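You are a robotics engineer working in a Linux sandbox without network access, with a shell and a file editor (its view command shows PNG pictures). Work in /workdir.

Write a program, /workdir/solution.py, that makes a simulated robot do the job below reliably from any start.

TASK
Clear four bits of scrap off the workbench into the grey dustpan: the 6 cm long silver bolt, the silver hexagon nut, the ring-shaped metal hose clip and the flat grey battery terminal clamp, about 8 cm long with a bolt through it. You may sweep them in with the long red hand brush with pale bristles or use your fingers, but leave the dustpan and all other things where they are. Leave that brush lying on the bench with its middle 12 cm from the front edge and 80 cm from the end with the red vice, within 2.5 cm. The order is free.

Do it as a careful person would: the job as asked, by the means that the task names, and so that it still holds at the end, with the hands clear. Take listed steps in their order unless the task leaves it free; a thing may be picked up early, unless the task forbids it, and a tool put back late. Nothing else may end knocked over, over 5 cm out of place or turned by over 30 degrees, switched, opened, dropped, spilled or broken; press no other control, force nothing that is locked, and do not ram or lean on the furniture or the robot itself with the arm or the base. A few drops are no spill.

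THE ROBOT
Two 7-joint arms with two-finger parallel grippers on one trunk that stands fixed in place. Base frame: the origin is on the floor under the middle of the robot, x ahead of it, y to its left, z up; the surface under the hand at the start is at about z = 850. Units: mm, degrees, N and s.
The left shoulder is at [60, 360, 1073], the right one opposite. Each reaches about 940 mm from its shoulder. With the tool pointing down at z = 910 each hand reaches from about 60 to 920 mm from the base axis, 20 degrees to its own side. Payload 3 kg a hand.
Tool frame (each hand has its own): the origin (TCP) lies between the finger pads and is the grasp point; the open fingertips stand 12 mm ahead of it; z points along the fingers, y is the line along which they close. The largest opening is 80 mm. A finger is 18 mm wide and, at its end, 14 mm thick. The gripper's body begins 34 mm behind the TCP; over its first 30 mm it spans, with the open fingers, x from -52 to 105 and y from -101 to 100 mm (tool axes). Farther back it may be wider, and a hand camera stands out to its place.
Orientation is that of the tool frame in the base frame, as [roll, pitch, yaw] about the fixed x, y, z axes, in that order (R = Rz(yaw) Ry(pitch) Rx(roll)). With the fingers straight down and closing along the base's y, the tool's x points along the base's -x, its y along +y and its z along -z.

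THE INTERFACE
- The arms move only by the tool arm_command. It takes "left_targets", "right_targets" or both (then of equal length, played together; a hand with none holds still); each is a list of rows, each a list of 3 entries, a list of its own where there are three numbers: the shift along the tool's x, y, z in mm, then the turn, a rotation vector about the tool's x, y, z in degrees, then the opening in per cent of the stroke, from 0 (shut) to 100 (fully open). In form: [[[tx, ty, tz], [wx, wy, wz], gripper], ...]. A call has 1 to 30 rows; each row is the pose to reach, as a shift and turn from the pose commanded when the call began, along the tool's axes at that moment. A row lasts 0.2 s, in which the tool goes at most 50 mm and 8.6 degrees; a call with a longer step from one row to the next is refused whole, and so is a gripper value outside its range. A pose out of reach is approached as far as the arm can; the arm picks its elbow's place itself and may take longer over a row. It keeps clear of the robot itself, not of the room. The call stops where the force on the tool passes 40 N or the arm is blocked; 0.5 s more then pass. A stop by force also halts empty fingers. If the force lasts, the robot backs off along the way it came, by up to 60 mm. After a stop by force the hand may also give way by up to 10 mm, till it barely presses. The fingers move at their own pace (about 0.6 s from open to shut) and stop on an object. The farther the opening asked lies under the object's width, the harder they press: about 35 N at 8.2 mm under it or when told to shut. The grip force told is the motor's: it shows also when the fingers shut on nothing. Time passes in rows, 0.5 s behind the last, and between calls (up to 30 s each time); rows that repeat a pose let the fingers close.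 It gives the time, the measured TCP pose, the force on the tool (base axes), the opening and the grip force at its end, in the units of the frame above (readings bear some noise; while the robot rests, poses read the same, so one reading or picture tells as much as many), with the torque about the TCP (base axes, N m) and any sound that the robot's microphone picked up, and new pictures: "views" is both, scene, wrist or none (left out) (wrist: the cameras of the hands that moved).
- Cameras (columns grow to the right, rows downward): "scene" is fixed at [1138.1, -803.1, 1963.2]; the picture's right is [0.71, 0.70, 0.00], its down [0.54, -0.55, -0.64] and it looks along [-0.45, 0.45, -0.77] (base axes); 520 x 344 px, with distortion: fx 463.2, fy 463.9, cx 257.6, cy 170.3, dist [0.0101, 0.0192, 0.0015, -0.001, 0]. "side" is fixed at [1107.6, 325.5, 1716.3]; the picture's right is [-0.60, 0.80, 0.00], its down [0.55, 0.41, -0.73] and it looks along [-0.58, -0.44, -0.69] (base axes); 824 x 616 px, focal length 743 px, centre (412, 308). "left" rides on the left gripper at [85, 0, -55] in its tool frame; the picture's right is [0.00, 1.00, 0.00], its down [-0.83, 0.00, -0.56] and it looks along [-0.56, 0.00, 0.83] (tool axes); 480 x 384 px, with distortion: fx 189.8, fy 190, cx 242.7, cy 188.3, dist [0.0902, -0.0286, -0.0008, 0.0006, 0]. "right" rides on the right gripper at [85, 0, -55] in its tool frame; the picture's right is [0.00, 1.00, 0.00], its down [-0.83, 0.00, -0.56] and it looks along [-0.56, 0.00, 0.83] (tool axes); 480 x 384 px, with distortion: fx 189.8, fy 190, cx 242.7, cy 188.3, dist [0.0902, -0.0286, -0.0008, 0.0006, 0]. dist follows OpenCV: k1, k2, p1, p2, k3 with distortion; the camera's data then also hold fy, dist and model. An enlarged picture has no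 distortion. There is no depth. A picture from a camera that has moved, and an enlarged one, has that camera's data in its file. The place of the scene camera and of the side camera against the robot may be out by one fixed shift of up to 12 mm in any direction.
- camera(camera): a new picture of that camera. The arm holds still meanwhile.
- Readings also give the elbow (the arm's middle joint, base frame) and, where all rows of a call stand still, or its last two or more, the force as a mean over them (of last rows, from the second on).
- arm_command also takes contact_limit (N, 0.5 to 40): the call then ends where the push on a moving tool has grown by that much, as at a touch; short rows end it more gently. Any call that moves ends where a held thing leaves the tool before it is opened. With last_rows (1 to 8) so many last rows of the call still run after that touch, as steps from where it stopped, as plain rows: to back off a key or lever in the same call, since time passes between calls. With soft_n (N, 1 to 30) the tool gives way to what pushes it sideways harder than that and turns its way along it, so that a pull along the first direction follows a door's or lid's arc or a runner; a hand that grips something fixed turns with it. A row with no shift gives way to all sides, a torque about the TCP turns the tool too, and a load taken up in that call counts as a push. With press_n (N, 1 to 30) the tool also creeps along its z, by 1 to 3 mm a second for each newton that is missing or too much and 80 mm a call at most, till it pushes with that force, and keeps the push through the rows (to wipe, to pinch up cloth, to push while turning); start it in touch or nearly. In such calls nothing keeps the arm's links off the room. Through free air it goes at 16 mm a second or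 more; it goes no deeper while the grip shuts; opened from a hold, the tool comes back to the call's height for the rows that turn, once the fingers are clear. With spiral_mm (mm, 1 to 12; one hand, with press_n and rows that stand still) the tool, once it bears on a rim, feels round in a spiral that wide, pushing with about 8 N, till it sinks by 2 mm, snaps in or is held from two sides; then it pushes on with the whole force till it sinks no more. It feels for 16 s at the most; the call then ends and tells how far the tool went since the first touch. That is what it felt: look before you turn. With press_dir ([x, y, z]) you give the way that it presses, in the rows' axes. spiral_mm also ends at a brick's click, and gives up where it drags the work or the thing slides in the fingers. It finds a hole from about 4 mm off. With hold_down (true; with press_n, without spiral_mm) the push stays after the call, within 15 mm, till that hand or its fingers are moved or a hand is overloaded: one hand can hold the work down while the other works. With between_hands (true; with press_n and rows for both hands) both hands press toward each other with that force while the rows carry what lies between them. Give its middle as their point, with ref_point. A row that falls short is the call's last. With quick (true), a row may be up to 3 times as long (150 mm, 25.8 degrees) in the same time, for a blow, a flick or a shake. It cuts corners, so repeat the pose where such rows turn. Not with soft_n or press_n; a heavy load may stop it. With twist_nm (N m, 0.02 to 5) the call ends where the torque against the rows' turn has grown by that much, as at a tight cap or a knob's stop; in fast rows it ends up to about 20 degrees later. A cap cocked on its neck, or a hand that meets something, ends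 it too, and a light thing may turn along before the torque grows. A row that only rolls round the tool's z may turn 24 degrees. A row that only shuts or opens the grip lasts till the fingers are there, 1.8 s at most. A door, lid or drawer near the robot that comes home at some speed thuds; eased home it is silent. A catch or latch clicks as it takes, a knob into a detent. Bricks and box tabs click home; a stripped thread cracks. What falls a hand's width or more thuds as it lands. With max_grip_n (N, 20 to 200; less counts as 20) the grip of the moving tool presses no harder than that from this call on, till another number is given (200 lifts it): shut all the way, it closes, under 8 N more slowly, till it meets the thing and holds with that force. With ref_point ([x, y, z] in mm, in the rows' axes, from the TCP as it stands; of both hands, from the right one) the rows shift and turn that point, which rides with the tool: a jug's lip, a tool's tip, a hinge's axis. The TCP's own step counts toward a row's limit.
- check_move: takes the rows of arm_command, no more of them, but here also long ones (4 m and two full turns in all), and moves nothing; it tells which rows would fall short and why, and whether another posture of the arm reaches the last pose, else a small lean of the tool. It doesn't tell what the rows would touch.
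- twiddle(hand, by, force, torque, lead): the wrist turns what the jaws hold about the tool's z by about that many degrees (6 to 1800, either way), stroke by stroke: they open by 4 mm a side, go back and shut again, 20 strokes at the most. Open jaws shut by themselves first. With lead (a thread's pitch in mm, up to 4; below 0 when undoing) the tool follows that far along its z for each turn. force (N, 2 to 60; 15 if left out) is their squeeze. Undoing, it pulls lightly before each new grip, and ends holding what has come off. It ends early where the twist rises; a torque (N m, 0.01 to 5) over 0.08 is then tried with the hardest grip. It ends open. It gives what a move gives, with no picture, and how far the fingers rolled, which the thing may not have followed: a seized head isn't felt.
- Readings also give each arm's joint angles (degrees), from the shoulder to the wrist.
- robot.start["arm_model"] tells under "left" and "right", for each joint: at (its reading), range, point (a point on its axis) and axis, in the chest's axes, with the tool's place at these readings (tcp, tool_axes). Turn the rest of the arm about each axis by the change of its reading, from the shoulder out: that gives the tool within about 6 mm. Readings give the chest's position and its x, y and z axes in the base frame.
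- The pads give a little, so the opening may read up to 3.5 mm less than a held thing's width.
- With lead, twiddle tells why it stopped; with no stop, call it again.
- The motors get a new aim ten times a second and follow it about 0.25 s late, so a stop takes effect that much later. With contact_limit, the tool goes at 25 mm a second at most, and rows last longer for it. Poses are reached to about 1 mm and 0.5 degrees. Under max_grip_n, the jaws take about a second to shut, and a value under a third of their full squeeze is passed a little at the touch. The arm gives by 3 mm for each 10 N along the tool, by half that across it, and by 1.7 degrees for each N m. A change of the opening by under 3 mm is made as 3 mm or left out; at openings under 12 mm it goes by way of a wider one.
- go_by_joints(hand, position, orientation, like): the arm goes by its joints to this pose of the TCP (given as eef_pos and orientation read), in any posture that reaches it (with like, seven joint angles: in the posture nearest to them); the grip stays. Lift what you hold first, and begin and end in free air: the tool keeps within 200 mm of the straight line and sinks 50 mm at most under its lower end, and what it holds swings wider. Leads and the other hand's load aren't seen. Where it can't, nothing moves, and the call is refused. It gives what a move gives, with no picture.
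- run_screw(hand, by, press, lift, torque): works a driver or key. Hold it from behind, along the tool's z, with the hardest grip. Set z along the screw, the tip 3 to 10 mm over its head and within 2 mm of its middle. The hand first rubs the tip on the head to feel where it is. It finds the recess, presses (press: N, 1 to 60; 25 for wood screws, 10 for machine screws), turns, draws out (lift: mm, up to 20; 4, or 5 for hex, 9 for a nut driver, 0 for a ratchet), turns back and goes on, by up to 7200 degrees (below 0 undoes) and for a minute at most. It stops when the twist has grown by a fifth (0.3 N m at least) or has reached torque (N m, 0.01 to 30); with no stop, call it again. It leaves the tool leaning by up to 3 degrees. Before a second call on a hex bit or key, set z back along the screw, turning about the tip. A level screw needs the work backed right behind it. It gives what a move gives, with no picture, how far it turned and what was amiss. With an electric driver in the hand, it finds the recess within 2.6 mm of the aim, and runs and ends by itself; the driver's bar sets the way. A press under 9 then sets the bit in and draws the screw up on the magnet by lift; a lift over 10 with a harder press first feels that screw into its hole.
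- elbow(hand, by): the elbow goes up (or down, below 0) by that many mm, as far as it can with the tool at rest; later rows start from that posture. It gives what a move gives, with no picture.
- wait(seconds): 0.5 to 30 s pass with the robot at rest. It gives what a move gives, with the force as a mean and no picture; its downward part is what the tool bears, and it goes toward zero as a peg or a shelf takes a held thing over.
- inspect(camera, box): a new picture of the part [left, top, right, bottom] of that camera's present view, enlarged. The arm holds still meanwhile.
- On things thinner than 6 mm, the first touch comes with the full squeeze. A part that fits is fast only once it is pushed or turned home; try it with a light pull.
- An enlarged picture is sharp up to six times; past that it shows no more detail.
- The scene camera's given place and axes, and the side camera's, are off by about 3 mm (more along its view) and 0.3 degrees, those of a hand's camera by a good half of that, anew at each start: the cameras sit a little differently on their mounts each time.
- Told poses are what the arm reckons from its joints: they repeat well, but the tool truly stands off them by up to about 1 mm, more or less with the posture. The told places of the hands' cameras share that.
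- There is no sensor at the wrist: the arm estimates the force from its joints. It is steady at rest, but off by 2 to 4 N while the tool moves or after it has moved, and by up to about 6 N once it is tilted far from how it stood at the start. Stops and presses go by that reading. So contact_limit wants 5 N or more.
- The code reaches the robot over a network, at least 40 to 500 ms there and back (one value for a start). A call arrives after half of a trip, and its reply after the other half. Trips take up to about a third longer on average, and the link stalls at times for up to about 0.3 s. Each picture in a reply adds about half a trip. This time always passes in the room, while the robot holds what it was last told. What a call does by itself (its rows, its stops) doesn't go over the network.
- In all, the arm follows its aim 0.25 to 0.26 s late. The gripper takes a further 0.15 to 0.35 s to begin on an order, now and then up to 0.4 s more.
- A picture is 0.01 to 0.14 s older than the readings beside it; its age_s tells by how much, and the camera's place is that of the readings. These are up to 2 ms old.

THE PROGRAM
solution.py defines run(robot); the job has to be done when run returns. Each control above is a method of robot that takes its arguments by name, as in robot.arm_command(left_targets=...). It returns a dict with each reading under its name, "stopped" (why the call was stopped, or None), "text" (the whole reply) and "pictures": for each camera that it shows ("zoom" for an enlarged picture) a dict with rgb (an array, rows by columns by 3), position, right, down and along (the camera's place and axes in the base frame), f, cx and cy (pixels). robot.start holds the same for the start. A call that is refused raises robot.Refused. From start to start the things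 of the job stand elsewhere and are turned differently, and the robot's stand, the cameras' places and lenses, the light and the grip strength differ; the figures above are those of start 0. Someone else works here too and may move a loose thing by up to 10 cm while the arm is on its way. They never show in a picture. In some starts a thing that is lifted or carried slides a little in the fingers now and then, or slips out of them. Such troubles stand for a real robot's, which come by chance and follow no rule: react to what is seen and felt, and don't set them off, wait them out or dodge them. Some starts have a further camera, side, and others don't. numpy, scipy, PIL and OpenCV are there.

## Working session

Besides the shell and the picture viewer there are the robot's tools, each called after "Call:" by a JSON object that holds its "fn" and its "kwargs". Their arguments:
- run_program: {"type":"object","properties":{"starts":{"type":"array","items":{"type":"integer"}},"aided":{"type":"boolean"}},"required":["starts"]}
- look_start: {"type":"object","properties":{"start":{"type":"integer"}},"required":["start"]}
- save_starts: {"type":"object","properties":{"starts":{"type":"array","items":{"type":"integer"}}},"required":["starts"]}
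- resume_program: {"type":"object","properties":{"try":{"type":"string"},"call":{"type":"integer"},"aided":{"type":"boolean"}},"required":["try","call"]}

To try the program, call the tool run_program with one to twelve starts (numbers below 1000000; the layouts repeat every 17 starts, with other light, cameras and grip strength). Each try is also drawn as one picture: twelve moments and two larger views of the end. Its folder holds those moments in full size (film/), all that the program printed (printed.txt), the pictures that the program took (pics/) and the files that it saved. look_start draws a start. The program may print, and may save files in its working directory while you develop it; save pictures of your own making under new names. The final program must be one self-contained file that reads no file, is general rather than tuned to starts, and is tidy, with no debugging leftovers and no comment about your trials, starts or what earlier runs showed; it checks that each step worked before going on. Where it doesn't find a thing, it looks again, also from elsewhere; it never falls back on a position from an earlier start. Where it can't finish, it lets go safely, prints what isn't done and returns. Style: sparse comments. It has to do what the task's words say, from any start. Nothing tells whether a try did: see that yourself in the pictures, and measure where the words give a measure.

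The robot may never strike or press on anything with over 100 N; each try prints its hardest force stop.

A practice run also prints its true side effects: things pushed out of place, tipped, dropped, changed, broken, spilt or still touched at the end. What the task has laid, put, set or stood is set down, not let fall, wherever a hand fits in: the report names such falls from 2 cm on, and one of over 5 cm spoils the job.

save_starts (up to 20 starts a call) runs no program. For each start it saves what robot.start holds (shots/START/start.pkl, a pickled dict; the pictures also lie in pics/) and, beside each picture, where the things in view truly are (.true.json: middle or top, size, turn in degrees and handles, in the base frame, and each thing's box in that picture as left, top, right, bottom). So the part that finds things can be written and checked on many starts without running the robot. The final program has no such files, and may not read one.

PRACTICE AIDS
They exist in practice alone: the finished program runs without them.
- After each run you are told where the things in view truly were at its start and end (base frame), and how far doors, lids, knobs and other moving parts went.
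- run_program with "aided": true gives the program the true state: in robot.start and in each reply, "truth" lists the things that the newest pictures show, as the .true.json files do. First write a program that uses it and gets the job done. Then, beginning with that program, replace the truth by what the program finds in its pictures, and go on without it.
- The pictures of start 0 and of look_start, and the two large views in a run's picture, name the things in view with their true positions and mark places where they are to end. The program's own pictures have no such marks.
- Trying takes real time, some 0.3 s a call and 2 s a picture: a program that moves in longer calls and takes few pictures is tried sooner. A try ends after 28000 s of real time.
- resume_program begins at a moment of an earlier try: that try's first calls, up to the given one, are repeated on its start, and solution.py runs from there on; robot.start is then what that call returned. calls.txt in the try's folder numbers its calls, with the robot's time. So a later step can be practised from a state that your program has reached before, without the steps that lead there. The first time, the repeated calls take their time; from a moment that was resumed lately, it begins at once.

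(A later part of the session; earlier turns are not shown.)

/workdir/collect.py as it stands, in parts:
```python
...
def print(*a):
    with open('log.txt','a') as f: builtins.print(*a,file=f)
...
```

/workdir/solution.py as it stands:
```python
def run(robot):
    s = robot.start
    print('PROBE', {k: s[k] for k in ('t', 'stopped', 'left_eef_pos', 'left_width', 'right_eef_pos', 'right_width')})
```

Call:
{"fn": "resume_program", "kwargs": {"try": "046_start3413", "call": 109}}

```text
start 3413: the program ran to its end; ended at 320 s after 0 calls; force stops 0; side effects: none; picture: runs/055_start3413/film.png
truly, at the start (base frame, mm): bolt middle [510.0, -63.0, 859.0], turned 73.0 degrees; dustpan top [531.0, -323.0, 855.0], turned 84.0 degrees; nut middle [684.0, 30.0, 854.0], turned -11.0 degrees; hose clip middle [609.0, -72.0, 856.0], turned 82.0 degrees; battery terminal clamp middle [782.0, -208.0, 859.0], turned -98.0 degrees; hand brush middle [652.0, 375.0, 889.0], turned -90.0 degrees; workbench top top [930.0, 30.0, 850.0], turned -90.0 degrees; cover bolt middle [720.0, 236.0, 884.0], turned -90.0 degrees; cover bolt middle [753.0, 116.0, 884.0], turned -90.0 degrees; dustpan middle [527.0, -361.0, 882.0], turned 84.0 degrees; plastic tag middle [730.0, 165.0, 851.0], turned -90.0 degrees; round cream release button middle [824.0, -186.0, 900.0], slid to -0.0 (shut 0.0, open 4.0); terminal clamp bolt middle [781.0, -188.0, 861.0], turned to -0.0 degrees (shut 0.0, open 720.0); cover bolt middle [809.0, 325.0, 884.0], turned -90.0 degrees; red box flap middle [777.0, -190.0, 851.0], turned -90.0 degrees; small washer middle [724.0, 360.0, 853.0], turned -90.0 degrees
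truly, at the end (base frame, mm): bolt middle [597.0, -307.0, 863.0], turned 98.0 degrees; dustpan top [531.0, -323.0, 855.0], turned 84.0 degrees; nut middle [579.0, -120.0, 854.0], turned -27.0 degrees; hose clip middle [535.0, -296.0, 860.0], turned 145.0 degrees; battery terminal clamp middle [464.0, -327.0, 860.0], turned 65.0 degrees; hand brush middle [652.0, 375.0, 889.0], turned -90.0 degrees; workbench top top [930.0, 30.0, 850.0], turned -90.0 degrees; dustpan middle [527.0, -361.0, 882.0], turned 84.0 degrees; terminal clamp bolt middle [459.0, -347.0, 861.0], turned to -0.0 degrees (shut 0.0, open 720.0); plastic tag middle [731.0, -69.0, 851.0], turned -90.0 degrees; red box flap middle [777.0, -190.0, 851.0], turned -90.0 degrees; round cream release button middle [824.0, -186.0, 900.0], slid to -0.0 (shut 0.0, open 4.0); pressure plate middle [836.0, -11.0, 894.0], turned -90.0 degrees; dusty battery pack middle [875.0, -177.0, 884.0], turned -85.0 degrees; cover bolt middle [752.0, 116.0, 884.0], turned -90.0 degrees; spare purple pack release button middle [753.0, -452.0, 892.0], slid to -0.0 (shut 0.0, open 3.0)
truly, parts that move: round cream release button slides from 0 (shut) to 4 (open) mm: -0 at the start, -0 to -0 on the way, -0 at the end; terminal clamp bolt turns from 0 (shut) to 720 (open) degrees: -0 at the start, -0 to -0 on the way, -0 at the end; black card end turns from 0 (shut) to 150 (open) degrees: 0 at the start, 0 to 0 on the way, 0 at the end; purple battery pack release button slides from 0 (shut) to 3 (open) mm: -0 at the start, -0 to -0 on the way, -0 at the end; parts scale tare button slides from 0 (shut) to 2 (open) mm: -0 at the start, -0 to -0 on the way, -0 at the end; vice jaw slides from 0 (shut) to 80 (open) mm: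 0 at the start, 0 to 0 on the way, 0 at the end; spare purple pack release button slides from 0 (shut) to 3 (open) mm: -0 at the start, -0 to -0 on the way, -0 at the end
PROBE {'t': 319.9, 'stopped': 'stopped in row 13 (left hand): the held thing left the tool; the commanded pose is now the measured one', 'left_eef_pos': [546.3, -160.8, 881.2], 'left_width': 0.0, 'right_eef_pos': [430.2, -560.2, 1180.3], 'right_width': 80.1}
```

Call:
{"fn": "resume_program", "kwargs": {"try": "046_start3417", "call": 95}}

```text
start 3417: the program ran to its end; ended at 232 s after 0 calls; force stops 0; side effects: none; picture: runs/056_start3417/film.png
truly, at the start (base frame, mm): bolt middle [562.0, -74.0, 859.0], turned 37.0 degrees; dustpan top [628.0, -447.0, 855.0], turned 89.0 degrees; nut middle [625.0, -57.0, 854.0], turned 137.0 degrees; hose clip middle [681.0, -177.0, 856.0], turned -139.0 degrees; battery terminal clamp middle [832.0, -358.0, 859.0], turned -98.0 degrees; hand brush middle [514.0, 218.0, 889.0], turned -90.0 degrees; workbench top top [980.0, -120.0, 850.0], turned -90.0 degrees; cover bolt middle [770.0, 86.0, 884.0], turned -90.0 degrees; dustpan middle [627.0, -485.0, 882.0], turned 89.0 degrees; cover bolt middle [803.0, -34.0, 884.0], turned -90.0 degrees; small washer middle [774.0, 210.0, 853.0], turned -90.0 degrees; plastic tag middle [780.0, 15.0, 851.0], turned -90.0 degrees; cover bolt middle [859.0, 175.0, 884.0], turned -90.0 degrees; black card end middle [815.0, 218.0, 853.0], turned to 0.0 degrees (shut 0.0, open 150.0); purple battery pack release button middle [873.0, 266.0, 895.0], slid to -0.0 (shut 0.0, open 3.0); flywheel middle [891.0, 54.0, 875.0], turned -90.0 degrees
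truly, at the end (base frame, mm): bolt middle [569.0, -110.0, 857.0], turned 45.0 degrees; dustpan top [628.0, -447.0, 855.0], turned 89.0 degrees; nut middle [625.0, -57.0, 854.0], turned 137.0 degrees; hose clip middle [681.0, -177.0, 856.0], turned -139.0 degrees; battery terminal clamp middle [560.0, -453.0, 860.0], turned 71.0 degrees; hand brush middle [514.0, 218.0, 889.0], turned -90.0 degrees; workbench top top [980.0, -120.0, 850.0], turned -90.0 degrees; plastic tag middle [781.0, -219.0, 851.0], turned -90.0 degrees; cover bolt middle [802.0, -34.0, 884.0], turned -90.0 degrees; plastic tag middle [780.0, 15.0, 851.0], turned -90.0 degrees; cover bolt middle [770.0, 86.0, 884.0], turned -90.0 degrees; pressure plate middle [886.0, -161.0, 894.0], turned -90.0 degrees; dustpan middle [627.0, -485.0, 882.0], turned 89.0 degrees; red box flap middle [827.0, -340.0, 851.0], turned -90.0 degrees; terminal clamp bolt middle [557.0, -473.0, 861.0], turned to -0.0 degrees (shut 0.0, open 720.0); round cream release button middle [874.0, -336.0, 900.0], slid to -0.0 (shut 0.0, open 4.0)
truly, parts that move: black card end turns from 0 (shut) to 150 (open) degrees: 0 at the start, 0 to 0 on the way, 0 at the end; purple battery pack release button slides from 0 (shut) to 3 (open) mm: -0 at the start, -0 to -0 on the way, -0 at the end; vice jaw slides from 0 (shut) to 80 (open) mm: 0 at the start, 0 to 0 on the way, 0 at the end; vice screw bar turns from 0 (shut) to 200 (open) degrees: 0 at the start, 0 to 0 on the way, 0 at the end; parts scale tare button slides from 0 (shut) to 2 (open) mm: -0 at the start, -0 to -0 on the way, -0 at the end; round cream release button slides from 0 (shut) to 4 (open) mm: -0 at the start, -0 to -0 on the way, -0 at the end; terminal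 clamp bolt turns from 0 (shut) to 720 (open) degrees: -0 at the start, -0 to -0 on the way, -0 at the end; spare purple pack release button slides from 0 (shut) to 3 (open) mm: -0 at the start, -0 to -0 on the way, -0 at the end
PROBE {'t': 232.2, 'stopped': 'stopped in row 4 (right hand): the held thing left the tool; the commanded pose is now the measured one', 'left_eef_pos': [430.4, 479.7, 1180.9], 'left_width': 79.9, 'right_eef_pos': [571.0, -136.2, 880.0], 'right_width': 0.0}
```

Call:
{"fn": "resume_program", "kwargs": {"try": "046_start3417", "call": 107}}

```text
start 3417: the program ran to its end; ended at 271 s after 0 calls; force stops 0; side effects: bolt is still touched; picture: runs/057_start3417/film.png
truly, at the start (base frame, mm): bolt middle [562.0, -74.0, 859.0], turned 37.0 degrees; dustpan top [628.0, -447.0, 855.0], turned 89.0 degrees; nut middle [625.0, -57.0, 854.0], turned 137.0 degrees; hose clip middle [681.0, -177.0, 856.0], turned -139.0 degrees; battery terminal clamp middle [832.0, -358.0, 859.0], turned -98.0 degrees; hand brush middle [514.0, 218.0, 889.0], turned -90.0 degrees; workbench top top [980.0, -120.0, 850.0], turned -90.0 degrees; cover bolt middle [770.0, 86.0, 884.0], turned -90.0 degrees; dustpan middle [627.0, -485.0, 882.0], turned 89.0 degrees; cover bolt middle [803.0, -34.0, 884.0], turned -90.0 degrees; small washer middle [774.0, 210.0, 853.0], turned -90.0 degrees; plastic tag middle [780.0, 15.0, 851.0], turned -90.0 degrees; cover bolt middle [859.0, 175.0, 884.0], turned -90.0 degrees; black card end middle [815.0, 218.0, 853.0], turned to 0.0 degrees (shut 0.0, open 150.0); purple battery pack release button middle [873.0, 266.0, 895.0], slid to -0.0 (shut 0.0, open 3.0); flywheel middle [891.0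, 54.0, 875.0], turned -90.0 degrees
truly, at the end (base frame, mm): bolt middle [645.0, -303.0, 875.0], turned -26.0 degrees; dustpan top [628.0, -447.0, 855.0], turned 89.0 degrees; nut middle [625.0, -57.0, 854.0], turned 137.0 degrees; hose clip middle [681.0, -177.0, 856.0], turned -139.0 degrees; battery terminal clamp middle [560.0, -453.0, 860.0], turned 71.0 degrees; hand brush middle [514.0, 218.0, 889.0], turned -90.0 degrees; workbench top top [980.0, -120.0, 850.0], turned -90.0 degrees; dustpan middle [627.0, -485.0, 882.0], turned 89.0 degrees; plastic tag middle [781.0, -219.0, 851.0], turned -90.0 degrees; red box flap middle [827.0, -340.0, 851.0], turned -90.0 degrees; terminal clamp bolt middle [557.0, -473.0, 861.0], turned to -0.0 degrees (shut 0.0, open 720.0); round cream release button middle [874.0, -336.0, 900.0], slid to -0.0 (shut 0.0, open 4.0); pressure plate middle [886.0, -161.0, 894.0], turned -90.0 degrees; dusty battery pack middle [925.0, -326.0, 884.0], turned -85.0 degrees; cover bolt middle [802.0, -34.0, 884.0], turned -90.0 degrees; black wire offcut middle [955.0, -378.0, 880.0]
truly, parts that move: black card end turns from 0 (shut) to 150 (open) degrees: 0 at the start, 0 to 0 on the way, 0 at the end; purple battery pack release button slides from 0 (shut) to 3 (open) mm: -0 at the start, -0 to -0 on the way, -0 at the end; terminal clamp bolt turns from 0 (shut) to 720 (open) degrees: -0 at the start, -0 to -0 on the way, -0 at the end; round cream release button slides from 0 (shut) to 4 (open) mm: -0 at the start, -0 to -0 on the way, -0 at the end; spare purple pack release button slides from 0 (shut) to 3 (open) mm: -0 at the start, -0 to -0 on the way, -0 at the end; vice jaw slides from 0 (shut) to 80 (open) mm: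 0 at the start, 0 to 0 on the way, 0 at the end; vice screw bar turns from 0 (shut) to 200 (open) degrees: 0 at the start, 0 to 0 on the way, 0 at the end
PROBE {'t': 271.2, 'stopped': None, 'left_eef_pos': [430.2, 479.6, 1181.0], 'left_width': 79.9, 'right_eef_pos': [640.5, -300.2, 882.0], 'right_width': 8.9}
```

Call:
{"fn": "resume_program", "kwargs": {"try": "046_start3419", "call": 82}}

```text
start 3419: the program ran to its end; ended at 231 s after 0 calls; force stops 0; side effects: none; picture: runs/058_start3419/film.png
truly, at the start (base frame, mm): bolt middle [557.0, -57.0, 859.0], turned -166.0 degrees; dustpan top [540.0, -250.0, 855.0], turned 90.0 degrees; nut middle [619.0, -58.0, 854.0], turned 46.0 degrees; hose clip middle [510.0, 103.0, 856.0], turned 82.0 degrees; battery terminal clamp middle [782.0, -308.0, 859.0], turned -98.0 degrees; hand brush middle [593.0, 300.0, 889.0], turned -90.0 degrees; workbench top top [930.0, -70.0, 850.0], turned -90.0 degrees; cover bolt middle [720.0, 136.0, 884.0], turned -90.0 degrees; small washer middle [724.0, 260.0, 853.0], turned -90.0 degrees; dustpan middle [540.0, -288.0, 882.0], turned 90.0 degrees; plastic tag middle [730.0, 65.0, 851.0], turned -90.0 degrees; cover bolt middle [753.0, 16.0, 884.0], turned -90.0 degrees; black card end middle [765.0, 268.0, 853.0], turned to 0.0 degrees (shut 0.0, open 150.0); cover bolt middle [809.0, 225.0, 884.0], turned -90.0 degrees; purple battery pack release button middle [823.0, 316.0, 895.0], slid to -0.0 (shut 0.0, open 3.0); flywheel middle [841.0, 104.0, 875.0], turned -90.0 degrees
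truly, at the end (base frame, mm): bolt middle [619.0, -225.0, 863.0], turned -91.0 degrees; dustpan top [540.0, -250.0, 855.0], turned 90.0 degrees; nut middle [619.0, -58.0, 854.0], turned 46.0 degrees; hose clip middle [472.0, 34.0, 856.0], turned 31.0 degrees; battery terminal clamp middle [475.0, -245.0, 860.0], turned 73.0 degrees; hand brush middle [593.0, 300.0, 889.0], turned -90.0 degrees; cover bolt middle [720.0, 136.0, 884.0], turned -90.0 degrees; plastic tag middle [730.0, 65.0, 851.0], turned -90.0 degrees; cover bolt middle [752.0, 16.0, 884.0], turned -90.0 degrees; small washer middle [724.0, 260.0, 853.0], turned -90.0 degrees; black card end middle [764.0, 268.0, 853.0], turned to 0.0 degrees (shut 0.0, open 150.0); cover bolt middle [808.0, 225.0, 884.0], turned -90.0 degrees; flywheel middle [841.0, 104.0, 875.0], turned -90.0 degrees; plastic tag middle [731.0, -169.0, 851.0], turned -90.0 degrees; dustpan middle [540.0, -288.0, 882.0], turned 90.0 degrees; flattened wiper sleeve middle [830.0, 266.0, 853.0], turned -90.0 degrees
truly, parts that move: black card end turns from 0 (shut) to 150 (open) degrees: 0 at the start, 0 to 0 on the way, 0 at the end; purple battery pack release button slides from 0 (shut) to 3 (open) mm: -0 at the start, -0 to -0 on the way, -0 at the end; spare purple pack release button slides from 0 (shut) to 3 (open) mm: -0 at the start, -0 to -0 on the way, -0 at the end; vice jaw slides from 0 (shut) to 80 (open) mm: 0 at the start, 0 to 0 on the way, 0 at the end; parts scale tare button slides from 0 (shut) to 2 (open) mm: -0 at the start, -0 to -0 on the way, -0 at the end; vice screw bar turns from 0 (shut) to 200 (open) degrees: 0 at the start, 0 to 0 on the way, 0 at the end; round cream release button slides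 from 0 (shut) to 4 (open) mm: -0 at the start, -0 to -0 on the way, -0 at the end; terminal clamp bolt turns from 0 (shut) to 720 (open) degrees: -0 at the start, -0 to -0 on the way, -0 at the end
PROBE {'t': 230.8, 'stopped': None, 'left_eef_pos': [508.9, 105.9, 863.7], 'left_width': 0.0, 'right_eef_pos': [431.5, -560.8, 1180.1], 'right_width': 80.0}
```

Call:
{"fn": "resume_program", "kwargs": {"try": "046_start3409", "call": 123}}

```text
start 3409: the program ran to its end; ended at 311 s after 0 calls; force stops 0; side effects: nut is still touched; picture: runs/059_start3409/film.png
truly, at the start (base frame, mm): bolt middle [615.0, 187.0, 859.0], turned -170.0 degrees; dustpan top [588.0, -336.0, 855.0], turned -79.0 degrees; nut middle [705.0, 200.0, 854.0], turned -120.0 degrees; hose clip middle [482.0, 92.0, 856.0], turned 149.0 degrees; battery terminal clamp middle [832.0, -258.0, 859.0], turned -98.0 degrees; hand brush middle [641.0, 383.0, 889.0], turned -90.0 degrees; workbench top top [980.0, -20.0, 850.0], turned -90.0 degrees; dustpan middle [581.0, -298.0, 882.0], turned -79.0 degrees; cover bolt middle [770.0, 186.0, 884.0], turned -90.0 degrees; small washer middle [774.0, 310.0, 853.0], turned -90.0 degrees; plastic tag middle [781.0, -119.0, 851.0], turned -90.0 degrees; black card end middle [815.0, 318.0, 853.0], turned to 0.0 degrees (shut 0.0, open 150.0); cover bolt middle [859.0, 275.0, 884.0], turned -90.0 degrees; purple battery pack release button middle [873.0, 366.0, 895.0], slid to -0.0 (shut 0.0, open 3.0); plastic tag middle [780.0, 115.0, 851.0], turned -90.0 degrees
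truly, at the end (base frame, mm): bolt middle [586.0, -328.0, 862.0], turned -95.0 degrees; dustpan top [588.0, -336.0, 855.0], turned -79.0 degrees; nut middle [639.0, -50.0, 854.0], turned -120.0 degrees; hose clip middle [533.0, -373.0, 860.0], turned 59.0 degrees; battery terminal clamp middle [650.0, -315.0, 860.0], turned -96.0 degrees; hand brush middle [641.0, 383.0, 889.0], turned -90.0 degrees; workbench top top [980.0, -20.0, 850.0], turned -90.0 degrees; plastic tag middle [781.0, -119.0, 851.0], turned -90.0 degrees; cover bolt middle [802.0, 66.0, 884.0], turned -90.0 degrees; plastic tag middle [780.0, 115.0, 851.0], turned -90.0 degrees; pressure plate middle [886.0, -61.0, 894.0], turned -90.0 degrees; terminal clamp bolt middle [648.0, -294.0, 861.0], turned to 0.0 degrees (shut 0.0, open 720.0); red box flap middle [827.0, -240.0, 851.0], turned -90.0 degrees; cover bolt middle [770.0, 186.0, 884.0], turned -90.0 degrees; dustpan middle [581.0, -298.0, 882.0], turned -79.0 degrees; round cream release button middle [874.0, -236.0, 900.0], slid to -0.0 (shut 0.0, open 4.0)
truly, parts that move: black card end turns from 0 (shut) to 150 (open) degrees: 0 at the start, 0 to 0 on the way, 0 at the end; purple battery pack release button slides from 0 (shut) to 3 (open) mm: -0 at the start, -0 to -0 on the way, -0 at the end; vice jaw slides from 0 (shut) to 80 (open) mm: 0 at the start, 0 to 0 on the way, 0 at the end; parts scale tare button slides from 0 (shut) to 2 (open) mm: -0 at the start, -0 to -0 on the way, -0 at the end; vice screw bar turns from 0 (shut) to 200 (open) degrees: 0 at the start, 0 to 0 on the way, 0 at the end; round cream release button slides from 0 (shut) to 4 (open) mm: -0 at the start, -0 to -0 on the way, -0 at the end; terminal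 clamp bolt turns from 0 (shut) to 720 (open) degrees: -0 at the start, -0 to -0 on the way, 0 at the end; spare purple pack release button slides from 0 (shut) to 3 (open) mm: -0 at the start, -0 to -0 on the way, -0 at the end
PROBE {'t': 311.1, 'stopped': None, 'left_eef_pos': [641.4, -50.0, 863.5], 'left_width': 15.6, 'right_eef_pos': [428.8, -558.2, 1180.1], 'right_width': 79.6}
```

```bash
cd /workdir && cp old/final_v3.py solution.py && cmp solution.py runs/047_start771974/solution.py && cmp solution.py runs/046_start3409/solution.py && python -c "import solution; print(solution.run)" && head -12 solution.py && tail -16 solution.py
```

```text
<function run at 0x7f02774a4360>
"""Put four bits of scrap into the dustpan and lay the hand brush at its place.

Units are mm and degrees in the base frame. A pose is [x, y, z, yaw, pitch];
with yaw and pitch 0 the fingers point down and the hand camera is on the robot's side.
"""
from dataclasses import dataclass, replace
from functools import cache
from itertools import combinations, product

import cv2
import numpy as np
from scipy import fft, ndimage, optimize
                        for shape in (*SCRAP, BRUSH)
                        if shape not in self.missing and not self.in_place(self.things[shape], slack=14)]


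def run(robot):
    job = Job(robot)
    for part in job.work, job.finish:
        try:
            part()
        except robot.Refused as refusal:
            print('A move was refused:', refusal)
    undone = job.undone()
    if undone:
        print('Not done:', '; '.join(undone))
    else:
        print('Done: the scrap is in the dustpan and the brush is at its place.')
```

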